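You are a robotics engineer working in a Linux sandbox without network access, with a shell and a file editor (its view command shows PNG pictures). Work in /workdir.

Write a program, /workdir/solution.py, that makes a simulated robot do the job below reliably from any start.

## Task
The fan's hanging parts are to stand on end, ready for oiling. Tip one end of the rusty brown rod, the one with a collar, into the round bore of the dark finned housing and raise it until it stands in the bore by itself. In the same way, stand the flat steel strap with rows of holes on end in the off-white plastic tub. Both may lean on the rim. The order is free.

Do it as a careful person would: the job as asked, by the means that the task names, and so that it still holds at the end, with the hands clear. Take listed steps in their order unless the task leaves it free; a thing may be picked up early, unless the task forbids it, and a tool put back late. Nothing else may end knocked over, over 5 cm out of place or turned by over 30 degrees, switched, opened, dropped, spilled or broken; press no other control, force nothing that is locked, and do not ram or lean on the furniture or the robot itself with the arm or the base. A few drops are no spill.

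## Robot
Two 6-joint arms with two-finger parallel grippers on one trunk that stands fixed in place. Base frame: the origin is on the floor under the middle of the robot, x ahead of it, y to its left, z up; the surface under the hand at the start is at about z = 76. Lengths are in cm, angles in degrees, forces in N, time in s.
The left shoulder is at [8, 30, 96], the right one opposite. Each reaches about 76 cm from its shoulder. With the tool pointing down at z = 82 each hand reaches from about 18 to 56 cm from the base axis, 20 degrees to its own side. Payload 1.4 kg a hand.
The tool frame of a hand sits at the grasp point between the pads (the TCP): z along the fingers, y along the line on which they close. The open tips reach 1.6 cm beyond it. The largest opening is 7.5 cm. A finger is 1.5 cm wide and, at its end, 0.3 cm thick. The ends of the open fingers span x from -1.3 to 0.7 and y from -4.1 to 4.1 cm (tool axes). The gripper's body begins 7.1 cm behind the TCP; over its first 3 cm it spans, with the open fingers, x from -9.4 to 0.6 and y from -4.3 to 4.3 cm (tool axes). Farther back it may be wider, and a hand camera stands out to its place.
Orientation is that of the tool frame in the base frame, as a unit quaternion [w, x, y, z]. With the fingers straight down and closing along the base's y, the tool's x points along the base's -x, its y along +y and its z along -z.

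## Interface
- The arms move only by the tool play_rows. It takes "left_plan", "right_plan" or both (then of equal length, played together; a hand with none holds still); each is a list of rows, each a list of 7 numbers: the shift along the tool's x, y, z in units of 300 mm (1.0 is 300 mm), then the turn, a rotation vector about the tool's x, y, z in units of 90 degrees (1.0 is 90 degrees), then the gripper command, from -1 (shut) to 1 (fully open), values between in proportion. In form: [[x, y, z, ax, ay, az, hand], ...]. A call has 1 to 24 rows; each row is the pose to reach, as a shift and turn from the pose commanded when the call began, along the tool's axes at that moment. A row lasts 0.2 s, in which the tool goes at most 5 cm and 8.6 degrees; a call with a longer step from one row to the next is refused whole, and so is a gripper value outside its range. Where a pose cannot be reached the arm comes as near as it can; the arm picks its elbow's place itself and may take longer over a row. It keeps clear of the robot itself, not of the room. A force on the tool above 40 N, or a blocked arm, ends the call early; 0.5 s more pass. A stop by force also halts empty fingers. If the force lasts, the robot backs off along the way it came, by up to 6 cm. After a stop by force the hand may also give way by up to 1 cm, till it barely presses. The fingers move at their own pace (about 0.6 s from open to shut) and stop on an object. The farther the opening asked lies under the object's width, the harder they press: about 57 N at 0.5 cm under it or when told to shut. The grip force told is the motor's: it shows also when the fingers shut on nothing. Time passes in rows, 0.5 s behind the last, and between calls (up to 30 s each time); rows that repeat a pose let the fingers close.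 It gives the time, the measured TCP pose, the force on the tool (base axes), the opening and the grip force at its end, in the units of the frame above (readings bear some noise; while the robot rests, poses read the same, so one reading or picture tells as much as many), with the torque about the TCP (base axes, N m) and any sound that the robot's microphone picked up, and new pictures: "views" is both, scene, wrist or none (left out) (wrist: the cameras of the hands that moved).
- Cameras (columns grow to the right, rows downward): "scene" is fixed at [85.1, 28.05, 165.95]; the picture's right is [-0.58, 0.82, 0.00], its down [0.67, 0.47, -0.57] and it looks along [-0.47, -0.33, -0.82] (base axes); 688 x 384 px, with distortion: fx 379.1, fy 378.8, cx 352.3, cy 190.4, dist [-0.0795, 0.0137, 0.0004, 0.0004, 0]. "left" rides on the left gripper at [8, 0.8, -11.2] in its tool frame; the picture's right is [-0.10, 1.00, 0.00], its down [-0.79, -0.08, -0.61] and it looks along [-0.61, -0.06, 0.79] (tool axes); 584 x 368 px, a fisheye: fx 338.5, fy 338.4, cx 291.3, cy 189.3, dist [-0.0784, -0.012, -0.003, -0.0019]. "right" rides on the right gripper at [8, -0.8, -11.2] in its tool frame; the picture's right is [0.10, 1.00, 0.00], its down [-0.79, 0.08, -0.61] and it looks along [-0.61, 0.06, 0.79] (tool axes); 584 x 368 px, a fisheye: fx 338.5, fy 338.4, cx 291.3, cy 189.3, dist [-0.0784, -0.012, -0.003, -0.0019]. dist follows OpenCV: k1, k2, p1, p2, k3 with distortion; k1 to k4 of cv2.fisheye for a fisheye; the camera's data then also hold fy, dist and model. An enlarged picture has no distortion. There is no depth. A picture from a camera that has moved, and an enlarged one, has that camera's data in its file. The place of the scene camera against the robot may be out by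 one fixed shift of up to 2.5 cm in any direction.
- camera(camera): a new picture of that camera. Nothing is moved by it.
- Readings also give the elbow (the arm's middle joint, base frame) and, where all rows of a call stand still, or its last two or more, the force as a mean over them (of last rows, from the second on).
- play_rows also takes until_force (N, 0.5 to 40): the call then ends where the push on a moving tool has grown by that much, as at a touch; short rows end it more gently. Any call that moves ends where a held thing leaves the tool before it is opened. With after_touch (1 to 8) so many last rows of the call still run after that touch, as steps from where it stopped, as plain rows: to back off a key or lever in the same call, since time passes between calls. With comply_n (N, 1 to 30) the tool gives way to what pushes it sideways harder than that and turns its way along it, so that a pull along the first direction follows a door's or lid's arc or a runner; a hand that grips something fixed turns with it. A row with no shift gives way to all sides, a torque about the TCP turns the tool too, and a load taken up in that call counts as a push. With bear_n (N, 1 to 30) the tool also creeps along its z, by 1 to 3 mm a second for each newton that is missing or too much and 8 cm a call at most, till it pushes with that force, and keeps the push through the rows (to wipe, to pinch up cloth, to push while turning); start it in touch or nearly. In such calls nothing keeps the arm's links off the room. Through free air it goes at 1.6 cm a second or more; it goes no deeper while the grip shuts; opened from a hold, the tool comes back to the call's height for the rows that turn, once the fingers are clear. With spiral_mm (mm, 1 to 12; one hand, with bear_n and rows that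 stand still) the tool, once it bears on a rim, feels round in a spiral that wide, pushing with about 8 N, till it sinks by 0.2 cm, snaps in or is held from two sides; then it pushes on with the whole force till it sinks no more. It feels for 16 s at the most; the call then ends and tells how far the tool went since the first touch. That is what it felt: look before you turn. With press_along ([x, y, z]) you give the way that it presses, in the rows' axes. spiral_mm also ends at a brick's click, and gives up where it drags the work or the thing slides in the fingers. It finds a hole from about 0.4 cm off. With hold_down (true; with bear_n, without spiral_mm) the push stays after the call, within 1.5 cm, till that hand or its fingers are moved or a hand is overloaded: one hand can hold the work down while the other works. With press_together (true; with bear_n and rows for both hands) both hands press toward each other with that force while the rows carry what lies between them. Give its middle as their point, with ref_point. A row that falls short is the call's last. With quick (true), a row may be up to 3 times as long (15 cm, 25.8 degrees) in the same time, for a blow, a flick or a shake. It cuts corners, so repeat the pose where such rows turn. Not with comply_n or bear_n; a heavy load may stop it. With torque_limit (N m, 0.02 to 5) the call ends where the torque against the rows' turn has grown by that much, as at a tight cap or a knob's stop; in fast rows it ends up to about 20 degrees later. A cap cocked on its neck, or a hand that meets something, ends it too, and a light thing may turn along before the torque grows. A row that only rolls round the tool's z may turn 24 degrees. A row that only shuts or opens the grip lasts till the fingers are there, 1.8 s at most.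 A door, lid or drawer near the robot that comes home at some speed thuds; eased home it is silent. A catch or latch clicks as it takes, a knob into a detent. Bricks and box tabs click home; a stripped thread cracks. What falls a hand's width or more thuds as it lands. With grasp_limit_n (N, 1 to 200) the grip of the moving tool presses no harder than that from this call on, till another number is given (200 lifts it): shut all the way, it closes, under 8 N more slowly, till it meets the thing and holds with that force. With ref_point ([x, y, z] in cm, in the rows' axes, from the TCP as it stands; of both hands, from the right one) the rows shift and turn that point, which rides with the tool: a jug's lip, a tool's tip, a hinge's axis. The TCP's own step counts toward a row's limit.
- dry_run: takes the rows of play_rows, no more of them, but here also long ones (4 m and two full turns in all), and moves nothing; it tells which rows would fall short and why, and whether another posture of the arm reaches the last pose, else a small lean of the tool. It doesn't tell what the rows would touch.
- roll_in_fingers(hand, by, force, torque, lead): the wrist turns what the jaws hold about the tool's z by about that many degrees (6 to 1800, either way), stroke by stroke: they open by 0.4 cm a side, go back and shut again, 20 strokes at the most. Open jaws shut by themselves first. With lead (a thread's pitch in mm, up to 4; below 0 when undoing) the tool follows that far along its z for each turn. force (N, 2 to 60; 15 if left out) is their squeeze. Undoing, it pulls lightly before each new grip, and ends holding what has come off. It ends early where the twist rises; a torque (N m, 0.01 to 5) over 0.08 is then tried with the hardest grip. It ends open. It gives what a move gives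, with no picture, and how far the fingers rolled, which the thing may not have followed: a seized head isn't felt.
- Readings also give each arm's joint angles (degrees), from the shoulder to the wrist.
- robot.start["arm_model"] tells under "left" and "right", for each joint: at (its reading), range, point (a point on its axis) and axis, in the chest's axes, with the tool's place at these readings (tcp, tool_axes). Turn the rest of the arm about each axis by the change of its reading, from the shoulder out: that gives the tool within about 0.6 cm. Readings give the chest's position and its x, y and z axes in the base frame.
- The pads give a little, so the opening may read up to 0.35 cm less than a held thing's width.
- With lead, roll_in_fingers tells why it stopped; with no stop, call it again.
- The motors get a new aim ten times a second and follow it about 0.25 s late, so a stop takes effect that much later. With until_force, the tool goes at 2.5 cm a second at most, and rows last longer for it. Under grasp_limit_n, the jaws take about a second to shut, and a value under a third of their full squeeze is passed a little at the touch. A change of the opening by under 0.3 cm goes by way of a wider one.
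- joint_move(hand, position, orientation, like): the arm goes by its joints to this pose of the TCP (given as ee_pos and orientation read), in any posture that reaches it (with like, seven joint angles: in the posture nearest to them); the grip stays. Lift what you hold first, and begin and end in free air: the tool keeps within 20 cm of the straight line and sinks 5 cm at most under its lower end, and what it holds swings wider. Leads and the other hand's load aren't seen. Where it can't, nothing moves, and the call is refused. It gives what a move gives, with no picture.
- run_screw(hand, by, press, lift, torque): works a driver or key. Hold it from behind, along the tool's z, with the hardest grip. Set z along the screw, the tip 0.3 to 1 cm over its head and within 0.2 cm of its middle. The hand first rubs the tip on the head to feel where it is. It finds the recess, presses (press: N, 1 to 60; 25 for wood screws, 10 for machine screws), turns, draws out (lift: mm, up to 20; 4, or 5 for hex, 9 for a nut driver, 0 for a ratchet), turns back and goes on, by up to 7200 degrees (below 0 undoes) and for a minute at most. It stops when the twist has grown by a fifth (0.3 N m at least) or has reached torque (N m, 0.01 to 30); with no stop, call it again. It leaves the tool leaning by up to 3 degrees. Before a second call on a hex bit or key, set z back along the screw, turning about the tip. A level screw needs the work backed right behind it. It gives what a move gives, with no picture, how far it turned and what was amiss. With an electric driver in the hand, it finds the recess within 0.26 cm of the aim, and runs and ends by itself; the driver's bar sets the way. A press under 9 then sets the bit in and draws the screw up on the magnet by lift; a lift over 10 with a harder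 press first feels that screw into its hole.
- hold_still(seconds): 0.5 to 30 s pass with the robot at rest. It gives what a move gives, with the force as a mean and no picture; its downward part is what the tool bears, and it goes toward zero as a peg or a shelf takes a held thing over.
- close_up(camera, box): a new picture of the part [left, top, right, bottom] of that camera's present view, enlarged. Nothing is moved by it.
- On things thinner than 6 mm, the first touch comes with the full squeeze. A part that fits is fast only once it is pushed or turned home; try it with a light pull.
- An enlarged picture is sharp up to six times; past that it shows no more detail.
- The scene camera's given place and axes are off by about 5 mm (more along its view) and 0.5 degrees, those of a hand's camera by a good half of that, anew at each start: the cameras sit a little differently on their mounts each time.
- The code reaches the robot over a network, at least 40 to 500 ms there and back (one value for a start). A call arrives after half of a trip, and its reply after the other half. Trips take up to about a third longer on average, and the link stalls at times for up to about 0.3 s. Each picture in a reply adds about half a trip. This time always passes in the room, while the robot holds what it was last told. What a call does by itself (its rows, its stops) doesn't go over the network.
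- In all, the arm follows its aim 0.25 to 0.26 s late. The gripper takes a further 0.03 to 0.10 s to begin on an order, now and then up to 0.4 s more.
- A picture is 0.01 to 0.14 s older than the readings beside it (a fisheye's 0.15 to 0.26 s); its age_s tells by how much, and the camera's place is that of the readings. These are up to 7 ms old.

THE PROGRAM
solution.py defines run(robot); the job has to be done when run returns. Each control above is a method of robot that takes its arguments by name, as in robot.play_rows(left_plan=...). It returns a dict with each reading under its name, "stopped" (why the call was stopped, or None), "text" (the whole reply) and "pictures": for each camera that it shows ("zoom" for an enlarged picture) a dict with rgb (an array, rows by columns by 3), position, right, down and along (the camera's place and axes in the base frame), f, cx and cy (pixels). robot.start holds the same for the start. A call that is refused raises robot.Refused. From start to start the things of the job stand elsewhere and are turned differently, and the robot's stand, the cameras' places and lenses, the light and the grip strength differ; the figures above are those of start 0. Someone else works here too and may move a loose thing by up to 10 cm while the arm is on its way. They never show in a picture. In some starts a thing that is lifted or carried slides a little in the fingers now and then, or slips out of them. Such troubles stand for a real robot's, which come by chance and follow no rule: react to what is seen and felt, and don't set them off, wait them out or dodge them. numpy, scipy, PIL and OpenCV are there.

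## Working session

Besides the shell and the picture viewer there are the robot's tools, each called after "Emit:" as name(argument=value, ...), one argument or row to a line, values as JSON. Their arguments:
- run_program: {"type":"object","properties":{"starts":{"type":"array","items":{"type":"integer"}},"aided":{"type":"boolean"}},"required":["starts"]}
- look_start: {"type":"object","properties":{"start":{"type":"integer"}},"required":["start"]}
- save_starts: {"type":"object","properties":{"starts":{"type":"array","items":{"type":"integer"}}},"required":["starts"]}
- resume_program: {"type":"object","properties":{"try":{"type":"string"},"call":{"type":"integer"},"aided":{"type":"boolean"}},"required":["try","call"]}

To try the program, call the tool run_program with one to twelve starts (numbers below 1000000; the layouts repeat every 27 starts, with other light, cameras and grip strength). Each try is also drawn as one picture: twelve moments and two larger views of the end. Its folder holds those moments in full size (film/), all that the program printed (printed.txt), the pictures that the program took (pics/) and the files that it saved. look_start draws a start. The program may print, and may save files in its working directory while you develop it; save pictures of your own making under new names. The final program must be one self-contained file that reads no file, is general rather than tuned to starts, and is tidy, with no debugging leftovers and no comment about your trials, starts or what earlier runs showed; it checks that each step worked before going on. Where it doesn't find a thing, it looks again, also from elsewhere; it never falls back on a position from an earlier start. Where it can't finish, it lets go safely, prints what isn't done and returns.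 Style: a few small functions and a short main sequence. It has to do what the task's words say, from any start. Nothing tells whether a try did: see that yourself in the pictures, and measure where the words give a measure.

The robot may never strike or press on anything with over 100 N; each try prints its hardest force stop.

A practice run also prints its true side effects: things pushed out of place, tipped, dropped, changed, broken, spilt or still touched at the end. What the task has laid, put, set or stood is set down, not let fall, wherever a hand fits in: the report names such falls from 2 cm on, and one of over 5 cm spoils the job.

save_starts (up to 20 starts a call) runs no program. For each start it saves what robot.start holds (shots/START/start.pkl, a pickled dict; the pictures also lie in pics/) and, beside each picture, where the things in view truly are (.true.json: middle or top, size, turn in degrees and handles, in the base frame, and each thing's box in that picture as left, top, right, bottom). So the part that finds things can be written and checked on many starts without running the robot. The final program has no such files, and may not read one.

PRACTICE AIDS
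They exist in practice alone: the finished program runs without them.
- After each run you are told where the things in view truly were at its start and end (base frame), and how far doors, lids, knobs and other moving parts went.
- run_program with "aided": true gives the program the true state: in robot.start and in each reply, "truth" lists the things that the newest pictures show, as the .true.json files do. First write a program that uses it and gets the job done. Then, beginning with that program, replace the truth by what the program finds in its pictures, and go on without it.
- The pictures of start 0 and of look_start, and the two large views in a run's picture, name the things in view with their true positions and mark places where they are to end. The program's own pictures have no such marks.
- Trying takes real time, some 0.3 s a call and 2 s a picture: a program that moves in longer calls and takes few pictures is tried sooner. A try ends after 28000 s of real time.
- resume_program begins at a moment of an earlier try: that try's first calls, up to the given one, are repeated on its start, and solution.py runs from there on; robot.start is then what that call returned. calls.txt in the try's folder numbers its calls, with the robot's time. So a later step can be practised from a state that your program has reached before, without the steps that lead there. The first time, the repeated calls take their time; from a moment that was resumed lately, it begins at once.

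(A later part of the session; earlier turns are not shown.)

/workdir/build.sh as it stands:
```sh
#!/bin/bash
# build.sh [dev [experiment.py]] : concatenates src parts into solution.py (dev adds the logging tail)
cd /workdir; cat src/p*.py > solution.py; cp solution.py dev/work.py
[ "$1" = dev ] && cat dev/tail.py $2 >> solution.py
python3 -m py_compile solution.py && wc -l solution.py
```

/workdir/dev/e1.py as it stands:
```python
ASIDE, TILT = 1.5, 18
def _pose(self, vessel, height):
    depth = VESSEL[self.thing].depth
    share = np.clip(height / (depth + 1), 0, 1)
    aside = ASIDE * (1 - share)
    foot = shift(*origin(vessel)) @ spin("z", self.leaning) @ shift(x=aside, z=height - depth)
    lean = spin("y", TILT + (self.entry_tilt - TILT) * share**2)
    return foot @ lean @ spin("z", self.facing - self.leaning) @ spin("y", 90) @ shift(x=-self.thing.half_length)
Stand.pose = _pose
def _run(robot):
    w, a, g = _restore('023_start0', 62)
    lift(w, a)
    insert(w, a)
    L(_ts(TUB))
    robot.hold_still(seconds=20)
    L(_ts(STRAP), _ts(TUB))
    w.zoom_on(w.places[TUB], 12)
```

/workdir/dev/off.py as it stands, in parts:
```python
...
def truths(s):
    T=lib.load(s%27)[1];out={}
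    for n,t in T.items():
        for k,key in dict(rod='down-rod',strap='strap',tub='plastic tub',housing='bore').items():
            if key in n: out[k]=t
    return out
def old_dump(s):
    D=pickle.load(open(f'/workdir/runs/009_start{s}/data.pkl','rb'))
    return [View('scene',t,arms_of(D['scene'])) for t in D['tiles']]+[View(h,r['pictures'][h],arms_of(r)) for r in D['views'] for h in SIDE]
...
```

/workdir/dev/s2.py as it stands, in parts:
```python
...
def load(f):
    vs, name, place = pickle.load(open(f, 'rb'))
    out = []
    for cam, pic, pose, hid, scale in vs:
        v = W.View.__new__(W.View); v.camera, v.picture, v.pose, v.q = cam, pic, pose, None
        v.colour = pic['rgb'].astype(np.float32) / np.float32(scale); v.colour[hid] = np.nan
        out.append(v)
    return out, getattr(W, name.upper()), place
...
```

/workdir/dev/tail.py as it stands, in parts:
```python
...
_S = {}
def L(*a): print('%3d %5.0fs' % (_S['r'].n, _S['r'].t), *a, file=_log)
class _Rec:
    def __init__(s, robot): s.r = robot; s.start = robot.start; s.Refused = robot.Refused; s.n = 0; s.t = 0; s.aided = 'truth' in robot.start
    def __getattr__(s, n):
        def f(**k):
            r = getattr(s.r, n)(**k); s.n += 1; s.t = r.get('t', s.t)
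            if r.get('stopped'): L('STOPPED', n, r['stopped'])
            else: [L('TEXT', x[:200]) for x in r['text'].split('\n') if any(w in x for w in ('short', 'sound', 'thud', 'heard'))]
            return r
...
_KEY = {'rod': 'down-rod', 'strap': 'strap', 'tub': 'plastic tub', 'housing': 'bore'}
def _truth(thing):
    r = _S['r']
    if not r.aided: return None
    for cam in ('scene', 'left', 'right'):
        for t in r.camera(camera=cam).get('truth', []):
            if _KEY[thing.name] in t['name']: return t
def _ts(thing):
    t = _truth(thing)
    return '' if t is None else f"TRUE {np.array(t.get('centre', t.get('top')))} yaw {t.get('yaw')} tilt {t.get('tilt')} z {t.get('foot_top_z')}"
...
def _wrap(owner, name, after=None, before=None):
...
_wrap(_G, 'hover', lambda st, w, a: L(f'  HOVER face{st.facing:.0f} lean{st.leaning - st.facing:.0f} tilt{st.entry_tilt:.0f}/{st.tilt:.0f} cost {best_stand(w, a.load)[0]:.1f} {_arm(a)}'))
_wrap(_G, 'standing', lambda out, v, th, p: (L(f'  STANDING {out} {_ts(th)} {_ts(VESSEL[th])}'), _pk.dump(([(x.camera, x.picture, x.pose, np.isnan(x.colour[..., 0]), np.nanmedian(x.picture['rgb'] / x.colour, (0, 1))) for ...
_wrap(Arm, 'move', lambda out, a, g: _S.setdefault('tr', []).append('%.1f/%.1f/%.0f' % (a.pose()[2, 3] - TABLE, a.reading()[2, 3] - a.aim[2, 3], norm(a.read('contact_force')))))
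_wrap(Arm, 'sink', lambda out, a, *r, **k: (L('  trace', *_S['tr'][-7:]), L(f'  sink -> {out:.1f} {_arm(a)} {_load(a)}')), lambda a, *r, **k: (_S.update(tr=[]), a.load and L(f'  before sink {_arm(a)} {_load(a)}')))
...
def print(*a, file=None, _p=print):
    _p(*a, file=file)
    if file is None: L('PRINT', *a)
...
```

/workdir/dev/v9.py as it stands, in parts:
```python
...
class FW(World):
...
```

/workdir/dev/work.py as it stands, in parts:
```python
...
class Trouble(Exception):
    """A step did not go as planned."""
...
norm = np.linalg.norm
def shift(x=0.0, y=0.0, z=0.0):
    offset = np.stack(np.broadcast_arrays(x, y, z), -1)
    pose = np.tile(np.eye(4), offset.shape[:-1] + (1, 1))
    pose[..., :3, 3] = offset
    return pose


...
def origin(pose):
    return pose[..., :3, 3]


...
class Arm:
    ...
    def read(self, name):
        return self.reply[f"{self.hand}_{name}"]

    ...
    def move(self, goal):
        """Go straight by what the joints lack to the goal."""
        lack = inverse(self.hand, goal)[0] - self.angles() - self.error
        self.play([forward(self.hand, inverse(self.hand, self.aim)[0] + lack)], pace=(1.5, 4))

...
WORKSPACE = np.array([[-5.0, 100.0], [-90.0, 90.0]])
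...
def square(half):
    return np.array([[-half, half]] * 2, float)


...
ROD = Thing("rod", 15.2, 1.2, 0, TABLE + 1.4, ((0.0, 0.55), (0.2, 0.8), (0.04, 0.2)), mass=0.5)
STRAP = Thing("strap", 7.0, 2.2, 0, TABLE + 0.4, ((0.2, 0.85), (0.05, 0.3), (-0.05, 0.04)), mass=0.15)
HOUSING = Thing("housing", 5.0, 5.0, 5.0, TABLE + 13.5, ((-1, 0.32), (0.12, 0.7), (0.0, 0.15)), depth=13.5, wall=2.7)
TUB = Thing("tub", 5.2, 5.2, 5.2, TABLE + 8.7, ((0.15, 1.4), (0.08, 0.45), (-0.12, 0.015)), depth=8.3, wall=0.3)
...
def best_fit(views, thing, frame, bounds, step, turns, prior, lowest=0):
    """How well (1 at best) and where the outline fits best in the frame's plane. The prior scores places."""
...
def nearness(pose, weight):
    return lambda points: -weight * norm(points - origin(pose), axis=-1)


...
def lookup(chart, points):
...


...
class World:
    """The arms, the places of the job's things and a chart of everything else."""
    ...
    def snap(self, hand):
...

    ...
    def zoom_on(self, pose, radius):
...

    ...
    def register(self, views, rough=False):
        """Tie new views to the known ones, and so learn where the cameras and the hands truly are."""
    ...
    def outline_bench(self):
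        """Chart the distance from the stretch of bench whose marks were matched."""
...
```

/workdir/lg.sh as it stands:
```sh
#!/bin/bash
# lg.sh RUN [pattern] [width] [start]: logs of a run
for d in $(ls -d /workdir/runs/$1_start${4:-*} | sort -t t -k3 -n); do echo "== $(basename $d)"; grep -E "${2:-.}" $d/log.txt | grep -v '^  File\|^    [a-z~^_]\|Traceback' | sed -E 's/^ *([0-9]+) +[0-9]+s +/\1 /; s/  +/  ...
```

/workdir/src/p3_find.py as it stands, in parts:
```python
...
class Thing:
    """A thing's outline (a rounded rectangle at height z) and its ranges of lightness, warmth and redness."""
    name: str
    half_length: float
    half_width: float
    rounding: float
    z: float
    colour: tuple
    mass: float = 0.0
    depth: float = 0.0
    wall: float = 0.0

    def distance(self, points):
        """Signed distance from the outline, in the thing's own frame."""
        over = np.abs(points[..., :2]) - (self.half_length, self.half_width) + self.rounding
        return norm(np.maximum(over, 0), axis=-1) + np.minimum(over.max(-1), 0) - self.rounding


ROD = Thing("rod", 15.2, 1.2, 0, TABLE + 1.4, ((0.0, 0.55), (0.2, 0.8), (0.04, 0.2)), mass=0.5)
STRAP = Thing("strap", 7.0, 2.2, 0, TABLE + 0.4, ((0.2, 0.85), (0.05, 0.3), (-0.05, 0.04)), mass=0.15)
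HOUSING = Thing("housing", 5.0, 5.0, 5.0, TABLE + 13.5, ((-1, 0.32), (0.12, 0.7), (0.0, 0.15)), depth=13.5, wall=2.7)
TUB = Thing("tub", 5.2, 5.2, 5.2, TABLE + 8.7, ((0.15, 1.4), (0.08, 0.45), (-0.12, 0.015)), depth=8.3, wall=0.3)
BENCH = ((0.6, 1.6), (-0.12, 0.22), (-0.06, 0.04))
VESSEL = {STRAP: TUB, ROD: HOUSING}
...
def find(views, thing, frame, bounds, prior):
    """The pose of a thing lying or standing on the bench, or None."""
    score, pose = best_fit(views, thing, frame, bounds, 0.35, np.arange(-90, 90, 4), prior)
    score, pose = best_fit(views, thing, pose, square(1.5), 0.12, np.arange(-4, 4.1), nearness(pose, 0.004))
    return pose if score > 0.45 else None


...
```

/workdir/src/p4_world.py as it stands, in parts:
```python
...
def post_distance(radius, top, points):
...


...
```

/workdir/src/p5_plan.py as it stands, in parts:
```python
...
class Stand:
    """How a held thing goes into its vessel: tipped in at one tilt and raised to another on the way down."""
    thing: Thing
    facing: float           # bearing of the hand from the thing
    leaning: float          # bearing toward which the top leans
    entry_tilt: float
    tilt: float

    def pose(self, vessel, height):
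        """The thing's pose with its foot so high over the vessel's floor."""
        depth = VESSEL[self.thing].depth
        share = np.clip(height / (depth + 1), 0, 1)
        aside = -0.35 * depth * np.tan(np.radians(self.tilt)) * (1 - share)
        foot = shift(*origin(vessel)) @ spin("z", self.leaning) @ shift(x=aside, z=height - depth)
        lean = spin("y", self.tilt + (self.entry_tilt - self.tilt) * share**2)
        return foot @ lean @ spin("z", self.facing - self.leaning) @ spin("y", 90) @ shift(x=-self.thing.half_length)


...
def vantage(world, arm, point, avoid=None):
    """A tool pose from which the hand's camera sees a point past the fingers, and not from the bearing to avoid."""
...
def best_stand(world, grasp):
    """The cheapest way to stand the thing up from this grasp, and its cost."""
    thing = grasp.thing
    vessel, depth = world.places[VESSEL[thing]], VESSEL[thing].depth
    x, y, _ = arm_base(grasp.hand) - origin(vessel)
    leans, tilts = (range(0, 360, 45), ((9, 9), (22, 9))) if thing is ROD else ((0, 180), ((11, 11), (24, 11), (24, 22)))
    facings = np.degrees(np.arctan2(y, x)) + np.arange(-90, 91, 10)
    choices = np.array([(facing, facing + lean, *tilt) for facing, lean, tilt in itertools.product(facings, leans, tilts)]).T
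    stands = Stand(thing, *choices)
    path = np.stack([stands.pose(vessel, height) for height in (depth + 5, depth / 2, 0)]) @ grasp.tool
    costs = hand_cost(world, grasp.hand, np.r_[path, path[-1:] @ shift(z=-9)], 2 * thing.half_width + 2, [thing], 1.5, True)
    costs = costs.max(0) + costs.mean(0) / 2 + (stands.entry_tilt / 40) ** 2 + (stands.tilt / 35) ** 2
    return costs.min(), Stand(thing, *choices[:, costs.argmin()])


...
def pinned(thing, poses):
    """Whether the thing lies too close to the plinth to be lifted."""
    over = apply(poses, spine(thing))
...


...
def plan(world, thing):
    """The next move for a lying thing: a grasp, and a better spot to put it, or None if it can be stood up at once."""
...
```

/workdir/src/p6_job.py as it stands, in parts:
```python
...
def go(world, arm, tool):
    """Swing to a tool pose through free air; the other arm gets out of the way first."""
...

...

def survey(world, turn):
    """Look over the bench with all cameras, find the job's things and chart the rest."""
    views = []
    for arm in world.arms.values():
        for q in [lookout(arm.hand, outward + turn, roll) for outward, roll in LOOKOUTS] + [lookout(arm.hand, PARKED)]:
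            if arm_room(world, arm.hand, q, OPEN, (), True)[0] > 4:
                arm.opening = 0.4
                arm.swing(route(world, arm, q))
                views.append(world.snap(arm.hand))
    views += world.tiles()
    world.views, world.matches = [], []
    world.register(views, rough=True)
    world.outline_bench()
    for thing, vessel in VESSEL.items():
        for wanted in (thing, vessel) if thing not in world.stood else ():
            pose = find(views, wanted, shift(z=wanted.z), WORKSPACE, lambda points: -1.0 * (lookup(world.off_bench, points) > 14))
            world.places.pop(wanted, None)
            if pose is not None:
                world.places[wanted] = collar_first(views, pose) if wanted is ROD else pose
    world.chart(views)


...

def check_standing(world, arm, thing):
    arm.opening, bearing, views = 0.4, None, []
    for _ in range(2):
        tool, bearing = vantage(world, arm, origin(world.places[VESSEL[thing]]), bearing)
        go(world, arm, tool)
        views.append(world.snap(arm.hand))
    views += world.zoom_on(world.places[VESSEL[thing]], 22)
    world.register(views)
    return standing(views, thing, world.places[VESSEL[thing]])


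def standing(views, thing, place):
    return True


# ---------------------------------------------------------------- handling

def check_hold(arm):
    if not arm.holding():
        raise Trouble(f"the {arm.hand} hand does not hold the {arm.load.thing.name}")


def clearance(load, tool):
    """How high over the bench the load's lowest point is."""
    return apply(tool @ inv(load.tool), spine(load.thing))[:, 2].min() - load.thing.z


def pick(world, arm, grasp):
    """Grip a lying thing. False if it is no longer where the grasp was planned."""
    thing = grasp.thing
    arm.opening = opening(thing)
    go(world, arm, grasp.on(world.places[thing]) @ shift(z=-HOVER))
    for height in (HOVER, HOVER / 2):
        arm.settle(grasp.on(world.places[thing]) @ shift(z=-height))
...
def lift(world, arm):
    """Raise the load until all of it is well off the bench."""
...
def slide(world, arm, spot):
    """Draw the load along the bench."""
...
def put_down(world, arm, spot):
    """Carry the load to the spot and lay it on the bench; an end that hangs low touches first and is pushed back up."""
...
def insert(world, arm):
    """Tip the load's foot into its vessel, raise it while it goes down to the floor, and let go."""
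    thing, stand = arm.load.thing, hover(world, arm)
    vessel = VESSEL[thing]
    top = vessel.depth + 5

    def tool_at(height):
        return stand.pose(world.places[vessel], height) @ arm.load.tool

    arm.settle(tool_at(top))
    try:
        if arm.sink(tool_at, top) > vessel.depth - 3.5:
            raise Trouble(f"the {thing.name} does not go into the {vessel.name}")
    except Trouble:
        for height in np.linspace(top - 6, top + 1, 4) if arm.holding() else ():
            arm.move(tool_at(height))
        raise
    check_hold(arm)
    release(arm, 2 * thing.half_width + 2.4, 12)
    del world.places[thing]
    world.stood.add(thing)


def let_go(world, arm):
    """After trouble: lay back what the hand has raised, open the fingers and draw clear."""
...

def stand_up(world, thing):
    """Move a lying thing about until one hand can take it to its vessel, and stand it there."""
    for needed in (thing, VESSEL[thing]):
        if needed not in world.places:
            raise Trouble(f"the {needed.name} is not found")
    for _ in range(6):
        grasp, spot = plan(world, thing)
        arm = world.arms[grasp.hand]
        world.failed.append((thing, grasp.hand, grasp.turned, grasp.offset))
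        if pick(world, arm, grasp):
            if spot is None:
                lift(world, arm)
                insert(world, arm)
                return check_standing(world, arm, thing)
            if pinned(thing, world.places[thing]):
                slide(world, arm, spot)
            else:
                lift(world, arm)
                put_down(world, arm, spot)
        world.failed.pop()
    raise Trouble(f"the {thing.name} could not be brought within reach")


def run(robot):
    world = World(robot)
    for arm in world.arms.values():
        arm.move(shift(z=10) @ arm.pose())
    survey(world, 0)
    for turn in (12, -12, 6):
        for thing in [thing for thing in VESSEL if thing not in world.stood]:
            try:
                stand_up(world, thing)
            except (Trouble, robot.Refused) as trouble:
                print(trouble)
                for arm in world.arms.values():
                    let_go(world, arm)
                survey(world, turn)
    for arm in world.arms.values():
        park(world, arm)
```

```bash
cd /workdir; ./lg.sh 025 . 220
```

```text
== 025_start0
64 swung strap -1.7
65 lifted l w 4.34 g 56 F [0.3 -0.3 -5.2] lag [-0.7 0.2 -0.8] q4 0.6/0.4 | load [40.1 17.6 85. ] hd -67 tilt 1 TRUE [40. 17.8 84.9] yaw 21.0 tilt 3 z [84.3, 85.5]
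70 look tub 0.84 moved 0.1 [50.1 -31.3 84.7] hd 0 tilt -0 TRUE [50.7 -31.4 80.3] yaw -108.0 tilt 0 z [76.0, 84.7]
71 swung strap -5.5
71 HOVER face136 lean0 tilt11/11 cost 461.6 l w 4.34 g 57 F [-5.4 8.2 -2.8] lag [-0.2 0.5 -1.9] q4 2.1/1.9
75 before sink l w 4.34 g 57 F [1.9 -2.3 -2.2] lag [0.1 0.1 -3.6] q4 2.1/2.0 | load [49.1 -30.4 96.5] hd -44 tilt 79 TRUE [50.1 -30.3 95.7] yaw -133.0 tilt 107 z [88.9, 102.6]
95 trace 11.7/-1.0/0 11.6/-0.6/6 11.5/-0.1/7 11.5/0.4/5 11.5/0.9/2 11.5/1.3/8 11.5/1.8/2
96 sink -> 0.3 l w 4.34 g 57 F [0.3 2.1 0.6] lag [-0. -0.3 1.8] q4 -1.5/2.0 | load [47.4 -29. 83.4] hd -45 tilt 71 TRUE [48.6 -28.6 82.9] yaw -133.0 tilt 114 z [76.4, 89.5]
100 released l w 6.86 g 0 F [1.9 -3.4 -2.2] lag [0.2 -0.3 0.5] TRUE [50.2 -30.3 81.6] yaw -146.0 tilt 134 z [76.4, 86.8]
101 TRUE [51. -31.4 80.3] yaw -108.0 tilt 0 z [76.0, 84.7]
104 TRUE [50.2 -30.3 81.6] yaw -146.0 tilt 134 z [76.4, 86.8] TRUE [51. -31.4 80.3] yaw -108.0 tilt 0 z [76.0, 84.7]
105 END rss 249 MB
```

```bash
cd /workdir; sed -i 's/^ASIDE, TILT = .*/ASIDE, TILT = 2.9, 7/' dev/e1.py; ./build.sh dev dev/e1.py
```

```text
1252 solution.py
```

Emit:
resume_program(
  try="023_start0",
  call=62,
  aided=true,
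)

```text
start 0: the program ran to its end; ended at 239 s after 40 calls; force stops 0; side effects: none; picture: runs/026_start0/film.png
truly, at the start (base frame, cm): short rusty down-rod middle [19.7, -5.8, 77.5], turned -103.0 degrees; bore of the finned housing top [77.0, 1.5, 75.9], turned 90.0 degrees; slotted strap middle [40.5, 18.0, 76.2], turned 23.0 degrees; plastic tub middle [50.7, -31.4, 80.3], turned -108.0 degrees; grey fan top cover middle [50.8, 42.2, 83.3], turned 130.0 degrees; grey fan stator middle [50.8, 42.2, 85.3], turned 130.0 degrees; grey fan bottom cover middle [50.8, 42.2, 79.4], turned 130.0 degrees; notebook middle [54.0, 45.9, 76.8], turned 50.0 degrees; combination pliers middle [60.1, 36.4, 76.7], turned -144.0 degrees; parts tray middle [50.0, -10.0, 77.2], turned 90.0 degrees; combination pliers handle middle [62.0, 35.7, 76.7], turned to 0.0 degrees (shut 0.0, open 32.0); hexagonal pot middle [69.3, 26.5, 78.0], turned 96.0 degrees; short screwdriver middle [67.4, 35.2, 77.0], turned -128.0 degrees; pin punch middle [66.0, 45.0, 76.4], turned -137.0 degrees; rewound fan stator middle [60.0, -55.0, 83.7], turned 160.0 degrees; rewound fan bottom cover middle [60.0, -55.0, 77.8], turned 160.0 degrees
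truly, at the end (base frame, cm): short rusty down-rod middle [19.7, -5.8, 77.5], turned -103.0 degrees; bore of the finned housing top [77.0, 1.5, 75.9], turned 90.0 degrees; slotted strap middle [48.9, -27.8, 83.3], turned -145.0 degrees; plastic tub middle [50.7, -31.2, 80.3], turned -108.0 degrees; parts tray middle [50.0, -10.0, 77.2], turned 90.0 degrees; slot insulating paper middle [70.0, -11.2, 76.0]; leather wallet middle [72.8, -21.2, 77.4], turned 76.0 degrees; finned motor housing middle [79.2, 1.5, 82.7], turned 90.0 degrees; rewound fan stator middle [60.0, -55.0, 83.7], turned 160.0 degrees; rewound fan bottom cover middle [60.0, -55.0, 77.8], turned 160.0 degrees; oil can middle [45.5, -69.0, 85.3], turned 110.0 degrees
truly, parts that move: combination pliers handle turns from 0 (shut) to 32 (open) degrees: 0 at the start, 0 to 0 on the way, 0 at the end
```

```bash
cd /workdir; ./lg.sh 026 . 220
```

```text
== 026_start0
64 swung strap -1.2
65 lifted l w 4.34 g 57 F [0.2 -0.4 -5.4] lag [-0.7 0.2 -0.7] q4 0.8/0.4 | load [40.2 17.6 85.1] hd -67 tilt 1 TRUE [40. 17.8 85. ] yaw 21.0 tilt 3 z [84.4, 85.5]
70 look tub 0.83 moved 0.1 [50.1 -31.3 84.7] hd 0 tilt -0 TRUE [50.7 -31.4 80.3] yaw -108.0 tilt 0 z [76.0, 84.7]
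71 swung strap -1.7
71 HOVER face126 lean0 tilt24/11 cost 0.7 l w 4.34 g 57 F [-4.2 5.7 -1. ] lag [-0.2 0.3 -2.2] q4 3.5/2.1
74 before sink l w 4.34 g 57 F [-1.5 2. -1. ] lag [-0.1 0.2 -1.6] q4 2.4/2.1 | load [48.5 -29.1 96.2] hd -54 tilt 66 TRUE [49.2 -28.7 95.5] yaw -143.0 tilt 114 z [88.9, 102.1]
92 trace 13.1/-0.9/3 12.9/-0.6/2 12.8/-0.2/3 12.9/0.4/2 12.8/0.8/4 12.8/1.2/3 12.8/1.7/2
93 sink -> 0.6 l w 4.34 g 56 F [-0.3 0.3 2.4] lag [0.1 -0.4 1.7] q4 -1.8/1.9 | load [48. -28.5 84. ] hd -54 tilt 82 TRUE [48.7 -28. 83.4] yaw -143.0 tilt 98 z [76.4, 90.5]
97 released l w 6.86 g 0 F [3.7 -5.3 -1.9] lag [-0. -0.1 -0.7] TRUE [48.9 -27.8 83.3] yaw -145.0 tilt 100 z [76.4, 90.2]
98 TRUE [50.7 -31.2 80.3] yaw -108.0 tilt 0 z [76.0, 84.7]
101 TRUE [48.9 -27.8 83.3] yaw -145.0 tilt 100 z [76.4, 90.2] TRUE [50.7 -31.2 80.3] yaw -108.0 tilt 0 z [76.0, 84.7]
102 END rss 249 MB
```

```bash
cd /workdir/dev; cat v9.py; cat v11.py; ls ../runs | tr '\n' ' '
```

```text
from off import *
warnings.simplefilter('ignore')
class FW(World):
    def __init__(s,scene):
        s.arms={h:type('A',(),{})() for h in SIDE};s.views,s.matches,s.places,s.stood=[],[],{},set();s.errors={h:np.zeros(6) for h in SIDE};s.scene=scene
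        s.ceiling=np.zeros(plane(WORKSPACE,CELL,0).shape[:2]);s.off_bench=s.free=s.ceiling
if __name__=='__main__':
  ims=[]
  for s in [28,29,30,45,47]:
    V,sc=pickle.load(open(f'/workdir/runs/010_start{s}/views.pkl','rb'))
    t=time.time();w=FW(sc);w.register(V,True);w.outline_bench();t1=time.time()
    cnt=np.zeros(len(V),int)
    for i,j,a,b in w.matches: cnt[[i,j]]+=1
    g=np.array([norm(on_table(V[i].pose,a)-on_table(V[j].pose,b)) for i,j,a,b in w.matches])
    print(s,'%.1f'%(t1-t),cnt,np.percentile(g,[50,90,99,100]),w.errors)
    T=truths(s);out=''
    for th in (ROD,STRAP,HOUSING,TUB):
        t=T[th.name];c=np.array(t.get('centre',t.get('top'))[:2])
        p=find(V,th,shift(z=th.z),WORKSPACE,lambda p:0)
        if th is ROD: p=collar_first(V,p)
        w.places[th]=p
        out+=f' | {th.name} {p[:2,3]-c} '+('' if th.rounding else '%.1f'%((heading(p)-t['yaw']-(180 if th is ROD else 90)+90)%360-90))
    t2=time.time();w.chart(V);print(out,'%.1f %.1f'%(t2-t1,time.time()-t2))
    H=np.clip(w.ceiling-76,0,20);P=plane(WORKSPACE,CELL,TABLE)
    o=cv2.applyColorMap(np.uint8(H*12.5),cv2.COLORMAP_JET)[...,::-1].copy();o[H==0]=255;o[w.free>2]=(200,255,200)
    ims+=[o];w.arms=None;pickle.dump(w.__dict__,open(f'/tmp/w{s}.pkl','wb'))
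  sheet(ims,2,'a.png',1.5)
from v9 import *
import os
G={t.name:t for t in (ROD,STRAP,HOUSING,TUB)}
def build(s):
    w=FW(None);fs=sorted(glob.glob(f'/workdir/runs/*_start{s}/world1.pkl'))
    if fs: w.__dict__.update(pickle.load(open(fs[-1],'rb')));w.places={G[n]:p for n,p in w.places.items()}
    else: w.__dict__=pickle.load(open(f'/tmp/w{s}.pkl','rb'));w.places={G[t.name]:p for t,p in w.places.items()}
    w.stood,w.failed=set(),[];return w
def desc(g): 
    e=Rotation.from_matrix((spin('x',180)@g.flat)[:3,:3]).as_euler('XYZ',degrees=True)
    return f'{g.hand[0]} turn{g.turned} off{g.offset} side{e[0]:.0f} pitch{e[1]:.0f}'
if __name__=='__main__':
  for s in map(int,sys.argv[1:]):
    w=build(s)
    for th in VESSEL:
        for k in range(4):
            t=time.time()
            try: g,nx=plan(w,th);c=0
            except Trouble as e: print(s,th.name,'FAIL',e);break
            st=nx is None
            if st:
                c,nx=best_stand(w,g)
                V=w.places[VESSEL[th]];x,y,_=arm_base(g.hand)-origin(V);b=np.degrees(np.arctan2(y,x));D=VESSEL[th].depth
                T=np.array([nx.pose(V,h)@g.tool for h in (D+5,D/2,0)]);q,sp=inverse(g.hand,T);su,sus=arm_room(w,g.hand,q,2*th.half_width+2,[th],True)
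                d=f'STAND d{np.hypot(x,y):.0f} face{nx.facing-b:.0f} lean{nx.leaning-nx.facing:.0f} tilt{nx.entry_tilt:.0f}/{nx.tilt:.0f} take {grasp_cost(w,g,w.places[th][None])[0]-g.cost:.1f} sag{np.abs(sag(g.hand,q,g)).max():.1f} spare{sp.min():.1f} room{su.min():.1f}/{sus.min():.1f}'
            else: d=f"{'SLIDE' if pinned(th,w.places[th]) else 'RELAY'} {origin(w.places[th])[:2].round(0)} {heading(w.places[th]):.0f} -> {origin(nx)[:2].round(0)} {heading(nx):.0f}"
            print(s,th.name,f'{c:.1f}',desc(g),d,'%.0fs'%(time.time()-t))
            if st: del w.places[th];w.stood.add(th);break
            w.places[th]=nx
003_start0 004_start2 005_start0 005_start17 005_start25 006_start0 007_start25 008_start25 009_start1 009_start16 009_start18 009_start20 009_start22 009_start24 009_start26 009_start3 009_start7 009_start8 010_start28 010_start29 010_start30 010_start45 010_start47 011_start22 011_start25 012_start22 012_start25 013_start25 014_start0 014_start1 014_start2 014_start3 014_start4 014_start5 014_start7 014_start8 015_start4 016_start4 017_start4 018_start4 019_start0 020_start4 021_start4 022_start0 022_start1 022_start4 022_start5 023_start0 023_start5 024_start5 025_start0 026_start0 
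```

```bash
cd /workdir/dev; cat > v12.py <<'EOF'
from v9 import *
def check(s, V, sc):
    w=FW(sc);w.register(V,True);w.outline_bench()
    T=truths(s);out=''
    for th in (ROD,STRAP,HOUSING,TUB):
        t=T[th.name];c=np.array(t.get('centre',t.get('top'))[:2])
        res=[]
        for mask in (0,1):
            prior=lambda p:-1.0*(lookup(w.off_bench,p)>14)-mask*1.0*(norm(p[...,:2]-c,axis=-1)<th.half_length*1.5+3)
            sc_,pose=best_fit(V,th,shift(z=th.z),WORKSPACE,0.35,np.arange(-90,90,4),prior)
            sc_,pose=best_fit(V,th,pose,square(1.5),0.12,np.arange(-4,4.1),nearness(pose,0.004))
            res.append((sc_,pose))
        out+=f' | {th.name} {res[0][0]:.2f} next {res[1][0]:.2f} at {origin(res[1][1])[:2].round(0)}'
    print(s,out,flush=True)
for s in [28,29,30,45,47]:
    V,sc=pickle.load(open(f'/workdir/runs/010_start{s}/views.pkl','rb'));check(s,V,sc)
for s in (3,7,8,16,22,24,26):
    V=old_dump(s);check(s,V,V[0].__class__.__new__(View) if 0 else __import__('copy').copy(V[0]))
EOF
timeout 570 python3 v12.py
```

```text
28  | rod 0.70 next 0.00 at [  4. -33.] | strap 0.76 next 0.47 at [20.  2.] | housing 0.78 next 0.01 at [ 14. -30.] | tub 0.84 next 0.14 at [ 16. -40.]
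29  | rod 0.72 next 0.10 at [  8. -27.] | strap 0.81 next 0.43 at [13. 11.] | housing 0.72 next 0.07 at [ 17. -11.] | tub 0.83 next 0.36 at [  7. -59.]
30  | rod 0.82 next 0.00 at [ 8. -0.] | strap 0.67 next 0.49 at [17. -6.] | housing 0.81 next 0.12 at [ 8. 38.] | tub 0.83 next 0.28 at [ 20. -17.]
45  | rod 0.82 next -0.00 at [-4. 42.] | strap 0.71 next 0.35 at [23. -6.] | housing 0.75 next 0.05 at [92. 48.] | tub 0.82 next 0.20 at [ 19. -12.]
47  | rod 0.67 next -0.00 at [ -4. -35.] | strap 0.78 next 0.24 at [95. 75.] | housing 0.72 next 0.05 at [ 16. -31.] | tub 0.78 next 0.57 at [ 28. -92.]
3  | rod 0.85 next 0.16 at [16. 27.] | strap 0.70 next 0.38 at [ 35. -19.] | housing 0.90 next 0.08 at [12. -2.] | tub 0.81 next 0.41 at [ 29. -26.]
7  | rod 0.82 next 0.00 at [  9. -28.] | strap 0.78 next 0.34 at [ 15. -10.] | housing 0.77 next 0.12 at [ 50. -74.] | tub 0.85 next 0.18 at [41. 28.]
8  | rod 0.81 next -0.00 at [ 9. 25.] | strap 0.83 next 0.29 at [55. 77.] | housing 0.75 next 0.00 at [49. 78.] | tub 0.75 next 0.36 at [40. 80.]
16  | rod 0.76 next -0.09 at [82. 57.] | strap 0.79 next 0.12 at [ 66. -39.] | housing 0.74 next -0.03 at [56. 54.] | tub 0.80 next 0.39 at [24. -6.]
22  | rod 0.88 next 0.27 at [18. 28.] | strap 0.77 next 0.31 at [ 34. -18.] | housing 0.81 next 0.15 at [62. 36.] | tub 0.85 next 0.43 at [ 23. -19.]
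24  | rod 0.88 next 0.17 at [47. 76.] | strap 0.80 next 0.30 at [57. 77.] | housing 0.55 next 0.03 at [84. 46.] | tub 0.74 next 0.35 at [85. 47.]
```

```bash
cd /workdir
rm -rf dev/src_v2; cp -r src dev/src_v2
python3 - <<'EOF'
import re
def sub(f, a, b):
    s = open(f).read(); assert s.count(a) == 1, (f, a, s.count(a)); open(f, 'w').write(s.replace(a, b))
p3, p5, p6 = 'src/p3_find.py', 'src/p5_plan.py', 'src/p6_job.py'
sub(p3, '''    colour: tuple
    mass: float = 0.0
    depth: float = 0.0
    wall: float = 0.0
''', '''    colour: tuple
    least_fit: float
    mass: float = 0.0
    depth: float = 0.0
    wall: float = 0.0
    play: float = 0.0       # how far from a vessel's middle its thing touches the rim
''')
sub(p3, '(0.04, 0.2)), mass=0.5)', '(0.04, 0.2)), 0.45, mass=0.5)')
sub(p3, '(-0.05, 0.04)), mass=0.15)', '(-0.05, 0.04)), 0.54, mass=0.15)')
sub(p3, '(0.0, 0.15)), depth=13.5, wall=2.7)', '(0.0, 0.15)), 0.33, depth=13.5, wall=2.7, play=3.8)')
sub(p3, '(-0.12, 0.015)), depth=8.3, wall=0.3)', '(-0.12, 0.015)), 0.6, depth=8.3, wall=0.3, play=4.5)')
sub(p3, 'return pose if score > 0.45 else None', 'return pose if score > thing.least_fit else None')
sub(p5, '''    """How a held thing goes into its vessel: tipped in at one tilt and raised to another on the way down."""''',
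 '''    """How a held thing goes into its vessel: tipped in at one tilt, raised to another on the way down and leant on the rim."""''')
sub(p5, '''        depth = VESSEL[self.thing].depth
        share = np.clip(height / (depth + 1), 0, 1)
        aside = -0.35 * depth * np.tan(np.radians(self.tilt)) * (1 - share)
''', '''        depth, play = VESSEL[self.thing].depth, VESSEL[self.thing].play
        share = np.clip(height / (depth + 1), 0, 1)
        aside = (play - depth * np.tan(np.radians(self.tilt))) * (1 - share)
''')
sub(p5, '((0, 180), ((11, 11), (24, 11), (24, 22)))', '((0, 180), ((10, 10), (24, 10), (24, 22)))')
sub(p5, '(stands.entry_tilt / 40) ** 2 + (stands.tilt / 35) ** 2', '(stands.entry_tilt / 40) ** 2 + (stands.tilt / 20) ** 4')
s = open(p6).read()
a = s.index('def check_standing'); b = s.index('# ---------------------------------------------------------------- handling')
s = s[:a] + '''def standing(views, thing, place):
    return 1


def check_standing(world, thing):
    """See that the thing is on end in its vessel, looking from other sides before giving up."""
    place, bearing, views = world.places[VESSEL[thing]], None, []
    arm = world.arms["left" if place[1, 3] > 0 else "right"]
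    for _ in range(2):
        tool, bearing = vantage(world, arm, origin(place), bearing)
        arm.opening = 0.4
        go(world, arm, tool)
        views = views + [world.snap(arm.hand)]
        world.register(views[-1:])
        if standing(views + world.zoom_on(place, 22), thing, place) > 0.5:
            world.stood.add(thing)
            return
    world.stood.discard(thing)
    raise Trouble(f"the {thing.name} is not seen standing in the {VESSEL[thing].name}")


''' + s[b:]
a = s.index('def stand_up')
s = s[:a] + '''def stand_up(world, thing):
    """Move a lying thing about until one hand can take it to its vessel, and stand it there."""
    if VESSEL[thing] not in world.places:
        raise Trouble(f"the {VESSEL[thing].name} is not found")
    for _ in range(7):
        if thing not in world.places:
            return check_standing(world, thing)
        grasp, spot = plan(world, thing)
        arm = world.arms[grasp.hand]
        world.failed.append((thing, grasp.hand, grasp.turned, grasp.offset))
        if pick(world, arm, grasp):
            if spot is None:
                lift(world, arm)
                insert(world, arm)
            elif pinned(thing, world.places[thing]):
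                slide(world, arm, spot)
            else:
                lift(world, arm)
                put_down(world, arm, spot)
        world.failed.pop()
    raise Trouble(f"the {thing.name} could not be brought within reach")


def attempt(world, step, *arguments):
    """Whether a step went through; if not, the hands let go safely."""
    try:
        step(world, *arguments)
        return True
    except (Trouble, world.robot.Refused) as trouble:
        print(trouble)
        for arm in world.arms.values():
            let_go(world, arm)
        return False


def run(robot):
    world, surveyed = World(robot), False
    for arm in world.arms.values():
        attempt(world, raise_hand, arm)
    for turn in (0, 12, -12, 6, -6):
        for thing in [thing for thing in VESSEL if thing not in world.stood]:
            surveyed = (surveyed or attempt(world, survey, turn)) and attempt(world, stand_up, thing)
        if len(world.stood) == len(VESSEL):
            surveyed = all(attempt(world, check_standing, thing) for thing in VESSEL if thing is not world.last)
            if surveyed:
                break
    for arm in world.arms.values():
        attempt(world, park, arm)
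    for thing, vessel in VESSEL.items():
        print(f"the {thing.name} stands in the {vessel.name}" if thing in world.stood else f"not done: the {thing.name} is not in the {vessel.name}")
'''
open(p6, 'w').write(s)
EOF
grep -n "stood" src/*.py
```

```text
src/p4_world.py:45:        self.views, self.matches, self.places, self.stood, self.failed = [], [], {}, set(), []
src/p4_world.py:126:        for thing in self.stood:
src/p5_plan.py:203:    """The next move for a lying thing: a grasp, and a better spot to put it, or None if it can be stood up at once."""
src/p6_job.py:36:        for wanted in (thing, vessel) if thing not in world.stood else ():
src/p6_job.py:82:            world.stood.add(thing)
src/p6_job.py:84:    world.stood.discard(thing)
src/p6_job.py:206:    world.stood.add(thing)
src/p6_job.py:264:        for thing in [thing for thing in VESSEL if thing not in world.stood]:
src/p6_job.py:266:        if len(world.stood) == len(VESSEL):
src/p6_job.py:273:        print(f"the {thing.name} stands in the {vessel.name}" if thing in world.stood else f"not done: the {thing.name} is not in the {vessel.name}")
```

```bash
cd /workdir; python3 - <<'EOF'
def sub(f, a, b):
    s = open(f).read(); assert s.count(a) == 1, (f, a, s.count(a)); open(f, 'w').write(s.replace(a, b))
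p4, p6 = 'src/p4_world.py', 'src/p6_job.py'
sub(p4, '''        for thing in self.stood:
            sure.append(post_distance(4 + thing.half_length / 2.2, 2 * thing.half_length - VESSEL[thing].depth, points - origin(self.places[VESSEL[thing]])))
''', '''        for thing, vessel in VESSEL.items():
            if vessel in self.places and thing not in self.places:
                sure.append(post_distance(4 + thing.half_length / 2.2, 2 * thing.half_length - vessel.depth, points - origin(self.places[vessel])))
''')
s = open(p6).read()
a = s.index('def check_standing'); b = s.index('# ---------------------------------------------------------------- handling')
s = s[:a] + '''def check_standing(world, thing):
    """See that the thing is on end in its vessel; where the scene camera leaves doubt, a hand's looks from two sides."""
    place, bearing, views = world.places[VESSEL[thing]], None, []
    arm = world.arms["left" if place[1, 3] > 0 else "right"]
    world.stood.discard(thing)
    while standing(views + world.zoom_on(place, 22), thing, place) < 0.5:
        if len(views) == 2:
            raise Trouble(f"the {thing.name} is not seen standing in the {VESSEL[thing].name}")
        tool, bearing = vantage(world, arm, origin(place), bearing)
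        arm.opening = 0.4
        go(world, arm, tool)
        views.append(world.snap(arm.hand))
        world.register(views[-1:])
    world.stood.add(thing)


''' + s[b:]
a = s.index('def run(robot)')
s = s[:a] + '''def run(robot):
    world, surveyed = World(robot), False
    attempt(world, raise_hands)
    for turn in (0, 12, -12, 6, -6):
        for thing in [thing for thing in VESSEL if thing not in world.stood]:
            surveyed = (surveyed or attempt(world, survey, turn)) and attempt(world, stand_up, thing)
        if world.stood == set(VESSEL):
            surveyed = all(attempt(world, check_standing, thing) for thing in VESSEL)
            if surveyed:
                break
    for arm in world.arms.values():
        attempt(world, park, arm)
    for thing, vessel in VESSEL.items():
        print(f"{'Done' if thing in world.stood else 'NOT done'}: the {thing.name} in the {vessel.name}.")
'''
open(p6, 'w').write(s)
sub(p6, '''    del world.places[thing]
    world.stood.add(thing)
''', '''    del world.places[thing]
''')
sub(p6, '''def survey(world, turn):''', '''def raise_hands(world):
    for arm in world.arms.values():
        arm.move(shift(z=10) @ arm.pose())


def survey(world, turn):''')
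t = 'dev/tail.py'
s = open(t).read()
a = s.index("_wrap(_G, 'standing'"); b = s.index("_wrap(Arm, 'move'")
s = s[:a] + '''_standing = standing
def standing(v, th, p):
    score = _standing(v, th, p)
    neg, full = th in _S['w'].places, sum(x.q is not None for x in v) == 2
    if full or not COLLECT:
        L(f'  STANDING {th.name} {"NEG" if neg else ""} n{len(v)} {score:.2f}', '' if neg else _ts(th))
        with _wa.catch_warnings():
            _wa.simplefilter('ignore')
            _pk.dump(([(x.camera, x.picture, x.pose, np.isnan(x.colour[..., 0]), np.nanmedian(x.picture['rgb'] / x.colour, (0, 1))) for x in v], th.name, p), open(f"{'neg' if neg else 'stand'}{_S['r'].n}.pkl", 'wb'))
    if not COLLECT: return score
    if full and not neg: _S.setdefault('seen', set()).add(th)
    return 1 if full or th in _S.get('seen', ()) else 0
def _neg(w, th):
    _S['w'] = w
    if COLLECT and th in w.places and VESSEL[th] in w.places and th not in _S.setdefault('negs', set()):
        _S['negs'].add(th); check_standing(w, th); w.stood.discard(th)
_wrap(_G, 'stand_up', None, _neg)
COLLECT = True
''' + s[b:]
s = s.replace('''    for cam in ('scene', 'left', 'right'):
        for t in r.camera(camera=cam).get('truth', []):
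            if _KEY[thing.name] in t['name']: return t
''', '''    for cam in (None, 'scene', 'left', 'right'):
        for t in r.camera(camera=cam).get('truth', []) if cam else r.truth:
            if _KEY[thing.name] in t['name']: return t
''')
s = s.replace("s.aided = 'truth' in robot.start", "s.aided = 'truth' in robot.start; s.truth = []")
s = s.replace("s.t = r.get('t', s.t)\n", "s.t = r.get('t', s.t); s.truth = (r.get('truth') or []) if r.get('pictures') else []\n")
open(t, 'w').write(s)
EOF
./build.sh dev
```

```text
1274 solution.py
```

Emit:
run_program(
  starts=[2,3,4],
  aided=true,
)

```text
start 2: the program ran to its end; ended at 682 s after 225 calls; force stops 0; side effects: none; picture: runs/027_start2/film.png
truly, at the start (base frame, cm): short rusty down-rod middle [22.9, -7.8, 77.5], turned -129.0 degrees; bore of the finned housing top [77.0, 1.5, 75.9], turned 90.0 degrees; slotted strap middle [52.0, 17.7, 76.2], turned -42.0 degrees; plastic tub middle [52.6, -31.5, 80.3], turned 109.0 degrees; grey fan top cover middle [50.8, 42.2, 83.3], turned 130.0 degrees; grey fan stator middle [50.8, 42.2, 85.3], turned 130.0 degrees; grey fan bottom cover middle [50.8, 42.2, 79.4], turned 130.0 degrees; notebook middle [54.0, 45.9, 76.8], turned 50.0 degrees; parts tray middle [50.0, -10.0, 77.2], turned 90.0 degrees; combination pliers middle [60.1, 36.4, 76.7], turned -144.0 degrees; combination pliers handle middle [62.0, 35.7, 76.7], turned to 0.0 degrees (shut 0.0, open 32.0); hexagonal pot middle [69.3, 26.5, 78.0], turned 96.0 degrees; short screwdriver middle [67.4, 35.2, 77.0], turned -128.0 degrees; rewound fan stator middle [60.0, -55.0, 83.7], turned 160.0 degrees; pin punch middle [66.0, 45.0, 76.4], turned -137.0 degrees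; rewound fan bottom cover middle [60.0, -55.0, 77.8], turned 160.0 degrees
truly, at the end (base frame, cm): short rusty down-rod middle [73.4, 3.6, 91.2], turned 150.0 degrees; bore of the finned housing top [77.0, 1.5, 75.9], turned 90.0 degrees; slotted strap middle [49.6, -28.2, 83.3], turned 46.0 degrees; plastic tub middle [52.5, -31.0, 80.3], turned 112.0 degrees; oil can middle [45.5, -69.0, 85.3], turned 110.0 degrees
truly, parts that move: combination pliers handle turns from 0 (shut) to 32 (open) degrees: 0 at the start, 0 to 0 on the way, 0 at the end; tare key slides from 0 (shut) to 2 (open) mm: -0 at the start, -0 to -0 on the way, -0 at the end
Done: the strap in the tub.
Done: the rod in the housing.

start 3: the program ran to its end; ended at 1514 s after 1439 calls; force stops 0; side effects: none; picture: runs/027_start3/film.png
truly, at the start (base frame, cm): short rusty down-rod middle [35.2, 11.1, 77.5], turned -36.0 degrees; bore of the finned housing top [49.9, 59.0, 75.9], turned 135.0 degrees; slotted strap middle [15.1, 49.1, 76.2], turned 117.0 degrees; plastic tub middle [51.6, 18.1, 80.3], turned -134.0 degrees; parts tray middle [38.9, 31.8, 77.2], turned 135.0 degrees; slot insulating paper middle [53.9, 45.1, 76.0]; leather wallet middle [63.0, 40.0, 77.4], turned 121.0 degrees; finned motor housing middle [51.4, 60.6, 82.7], turned 135.0 degrees; thin screwdriver middle [31.5, 63.4, 76.6], turned -98.0 degrees; oil can middle [77.5, -13.1, 85.3], turned 155.0 degrees; burnt fan stator middle [79.9, 34.6, 83.7], turned 155.0 degrees; burnt fan bottom cover middle [79.9, 34.6, 77.8], turned 155.0 degrees; hexagonal pot middle [26.7, 71.3, 78.0], turned 141.0 degrees
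truly, at the end (base frame, cm): short rusty down-rod middle [47.4, 56.0, 89.9], turned -133.0 degrees; slotted strap middle [57.0, 17.2, 83.4], turned 77.0 degrees; plastic tub middle [53.6, 17.8, 80.3], turned -135.0 degrees; grey fan top cover middle [2.5, 69.3, 83.3], turned 175.0 degrees; grey fan stator middle [2.5, 69.3, 85.3], turned 175.0 degrees; grey fan bottom cover middle [2.5, 69.3, 79.4], turned 175.0 degrees; combination pliers middle [13.2, 71.7, 76.7], turned -99.0 degrees; notebook middle [2.2, 74.2, 76.8], turned 95.0 degrees; combination pliers handle middle [15.0, 72.6, 76.7], turned to 0.0 degrees (shut 0.0, open 32.0); hexagonal pot middle [26.7, 71.3, 78.0], turned 141.0 degrees; short screwdriver middle [19.3, 76.1, 77.0], turned -83.0 degrees; thin screwdriver middle [31.5, 63.4, 76.6], turned -98.0 degrees; pin punch middle [11.3, 82.0, 76.4], turned -92.0 degrees; steel scale pan middle [-2.5, 88.8, 81.6], turned 135.0 degrees
truly, parts that move: combination pliers handle turns from 0 (shut) to 32 (open) degrees: 0 at the start, 0 to 0 on the way, 0 at the end
Done: the strap in the tub.
Done: the rod in the housing.

start 4: the program ran to its end; ended at 763 s after 293 calls; force stops 0; side effects: housing was pushed out of place; slot liner was pushed out of place; picture: runs/027_start4/film.png
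truly, at the start (base frame, cm): short rusty down-rod middle [32.8, -25.1, 77.5], turned -69.0 degrees; slotted strap middle [51.4, 21.4, 76.2], turned -178.0 degrees; plastic tub middle [49.8, -32.2, 80.3], turned -65.0 degrees; grey fan top cover middle [50.8, 42.2, 83.3], turned 130.0 degrees; grey fan stator middle [50.8, 42.2, 85.3], turned 130.0 degrees; grey fan bottom cover middle [50.8, 42.2, 79.4], turned 130.0 degrees; notebook middle [54.0, 45.9, 76.8], turned 50.0 degrees; combination pliers middle [60.1, 36.4, 76.7], turned -144.0 degrees; parts tray middle [50.0, -10.0, 77.2], turned 90.0 degrees; combination pliers handle middle [62.0, 35.7, 76.7], turned to 0.0 degrees (shut 0.0, open 32.0); hexagonal pot middle [69.3, 26.5, 78.0], turned 96.0 degrees; short screwdriver middle [67.4, 35.2, 77.0], turned -128.0 degrees; pin punch middle [66.0, 45.0, 76.4], turned -137.0 degrees; rewound fan stator middle [60.0, -55.0, 83.7], turned 160.0 degrees; thin screwdriver middle [67.1, 17.6, 76.6], turned -143.0 degrees; rewound fan bottom cover middle [60.0, -55.0, 77.8], turned 160.0 degrees
truly, at the end (base frame, cm): short rusty down-rod middle [58.1, -4.2, 91.2], turned -134.0 degrees; slotted strap middle [47.9, -28.3, 83.3], turned -147.0 degrees; plastic tub middle [49.9, -31.7, 80.3], turned -61.0 degrees; oil can middle [45.5, -69.0, 85.3], turned 110.0 degrees
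truly, parts that move: combination pliers handle turns from 0 (shut) to 32 (open) degrees: 0 at the start, 0 to 0 on the way, 0 at the end; tare key slides from 0 (shut) to 2 (open) mm: -0 at the start, -0 to -0 on the way, -0 at the end
stopped in row 5 (right hand): the arm was blocked; the commanded pose is now the measured one
Done: the strap in the tub.
Done: the rod in the housing.
```

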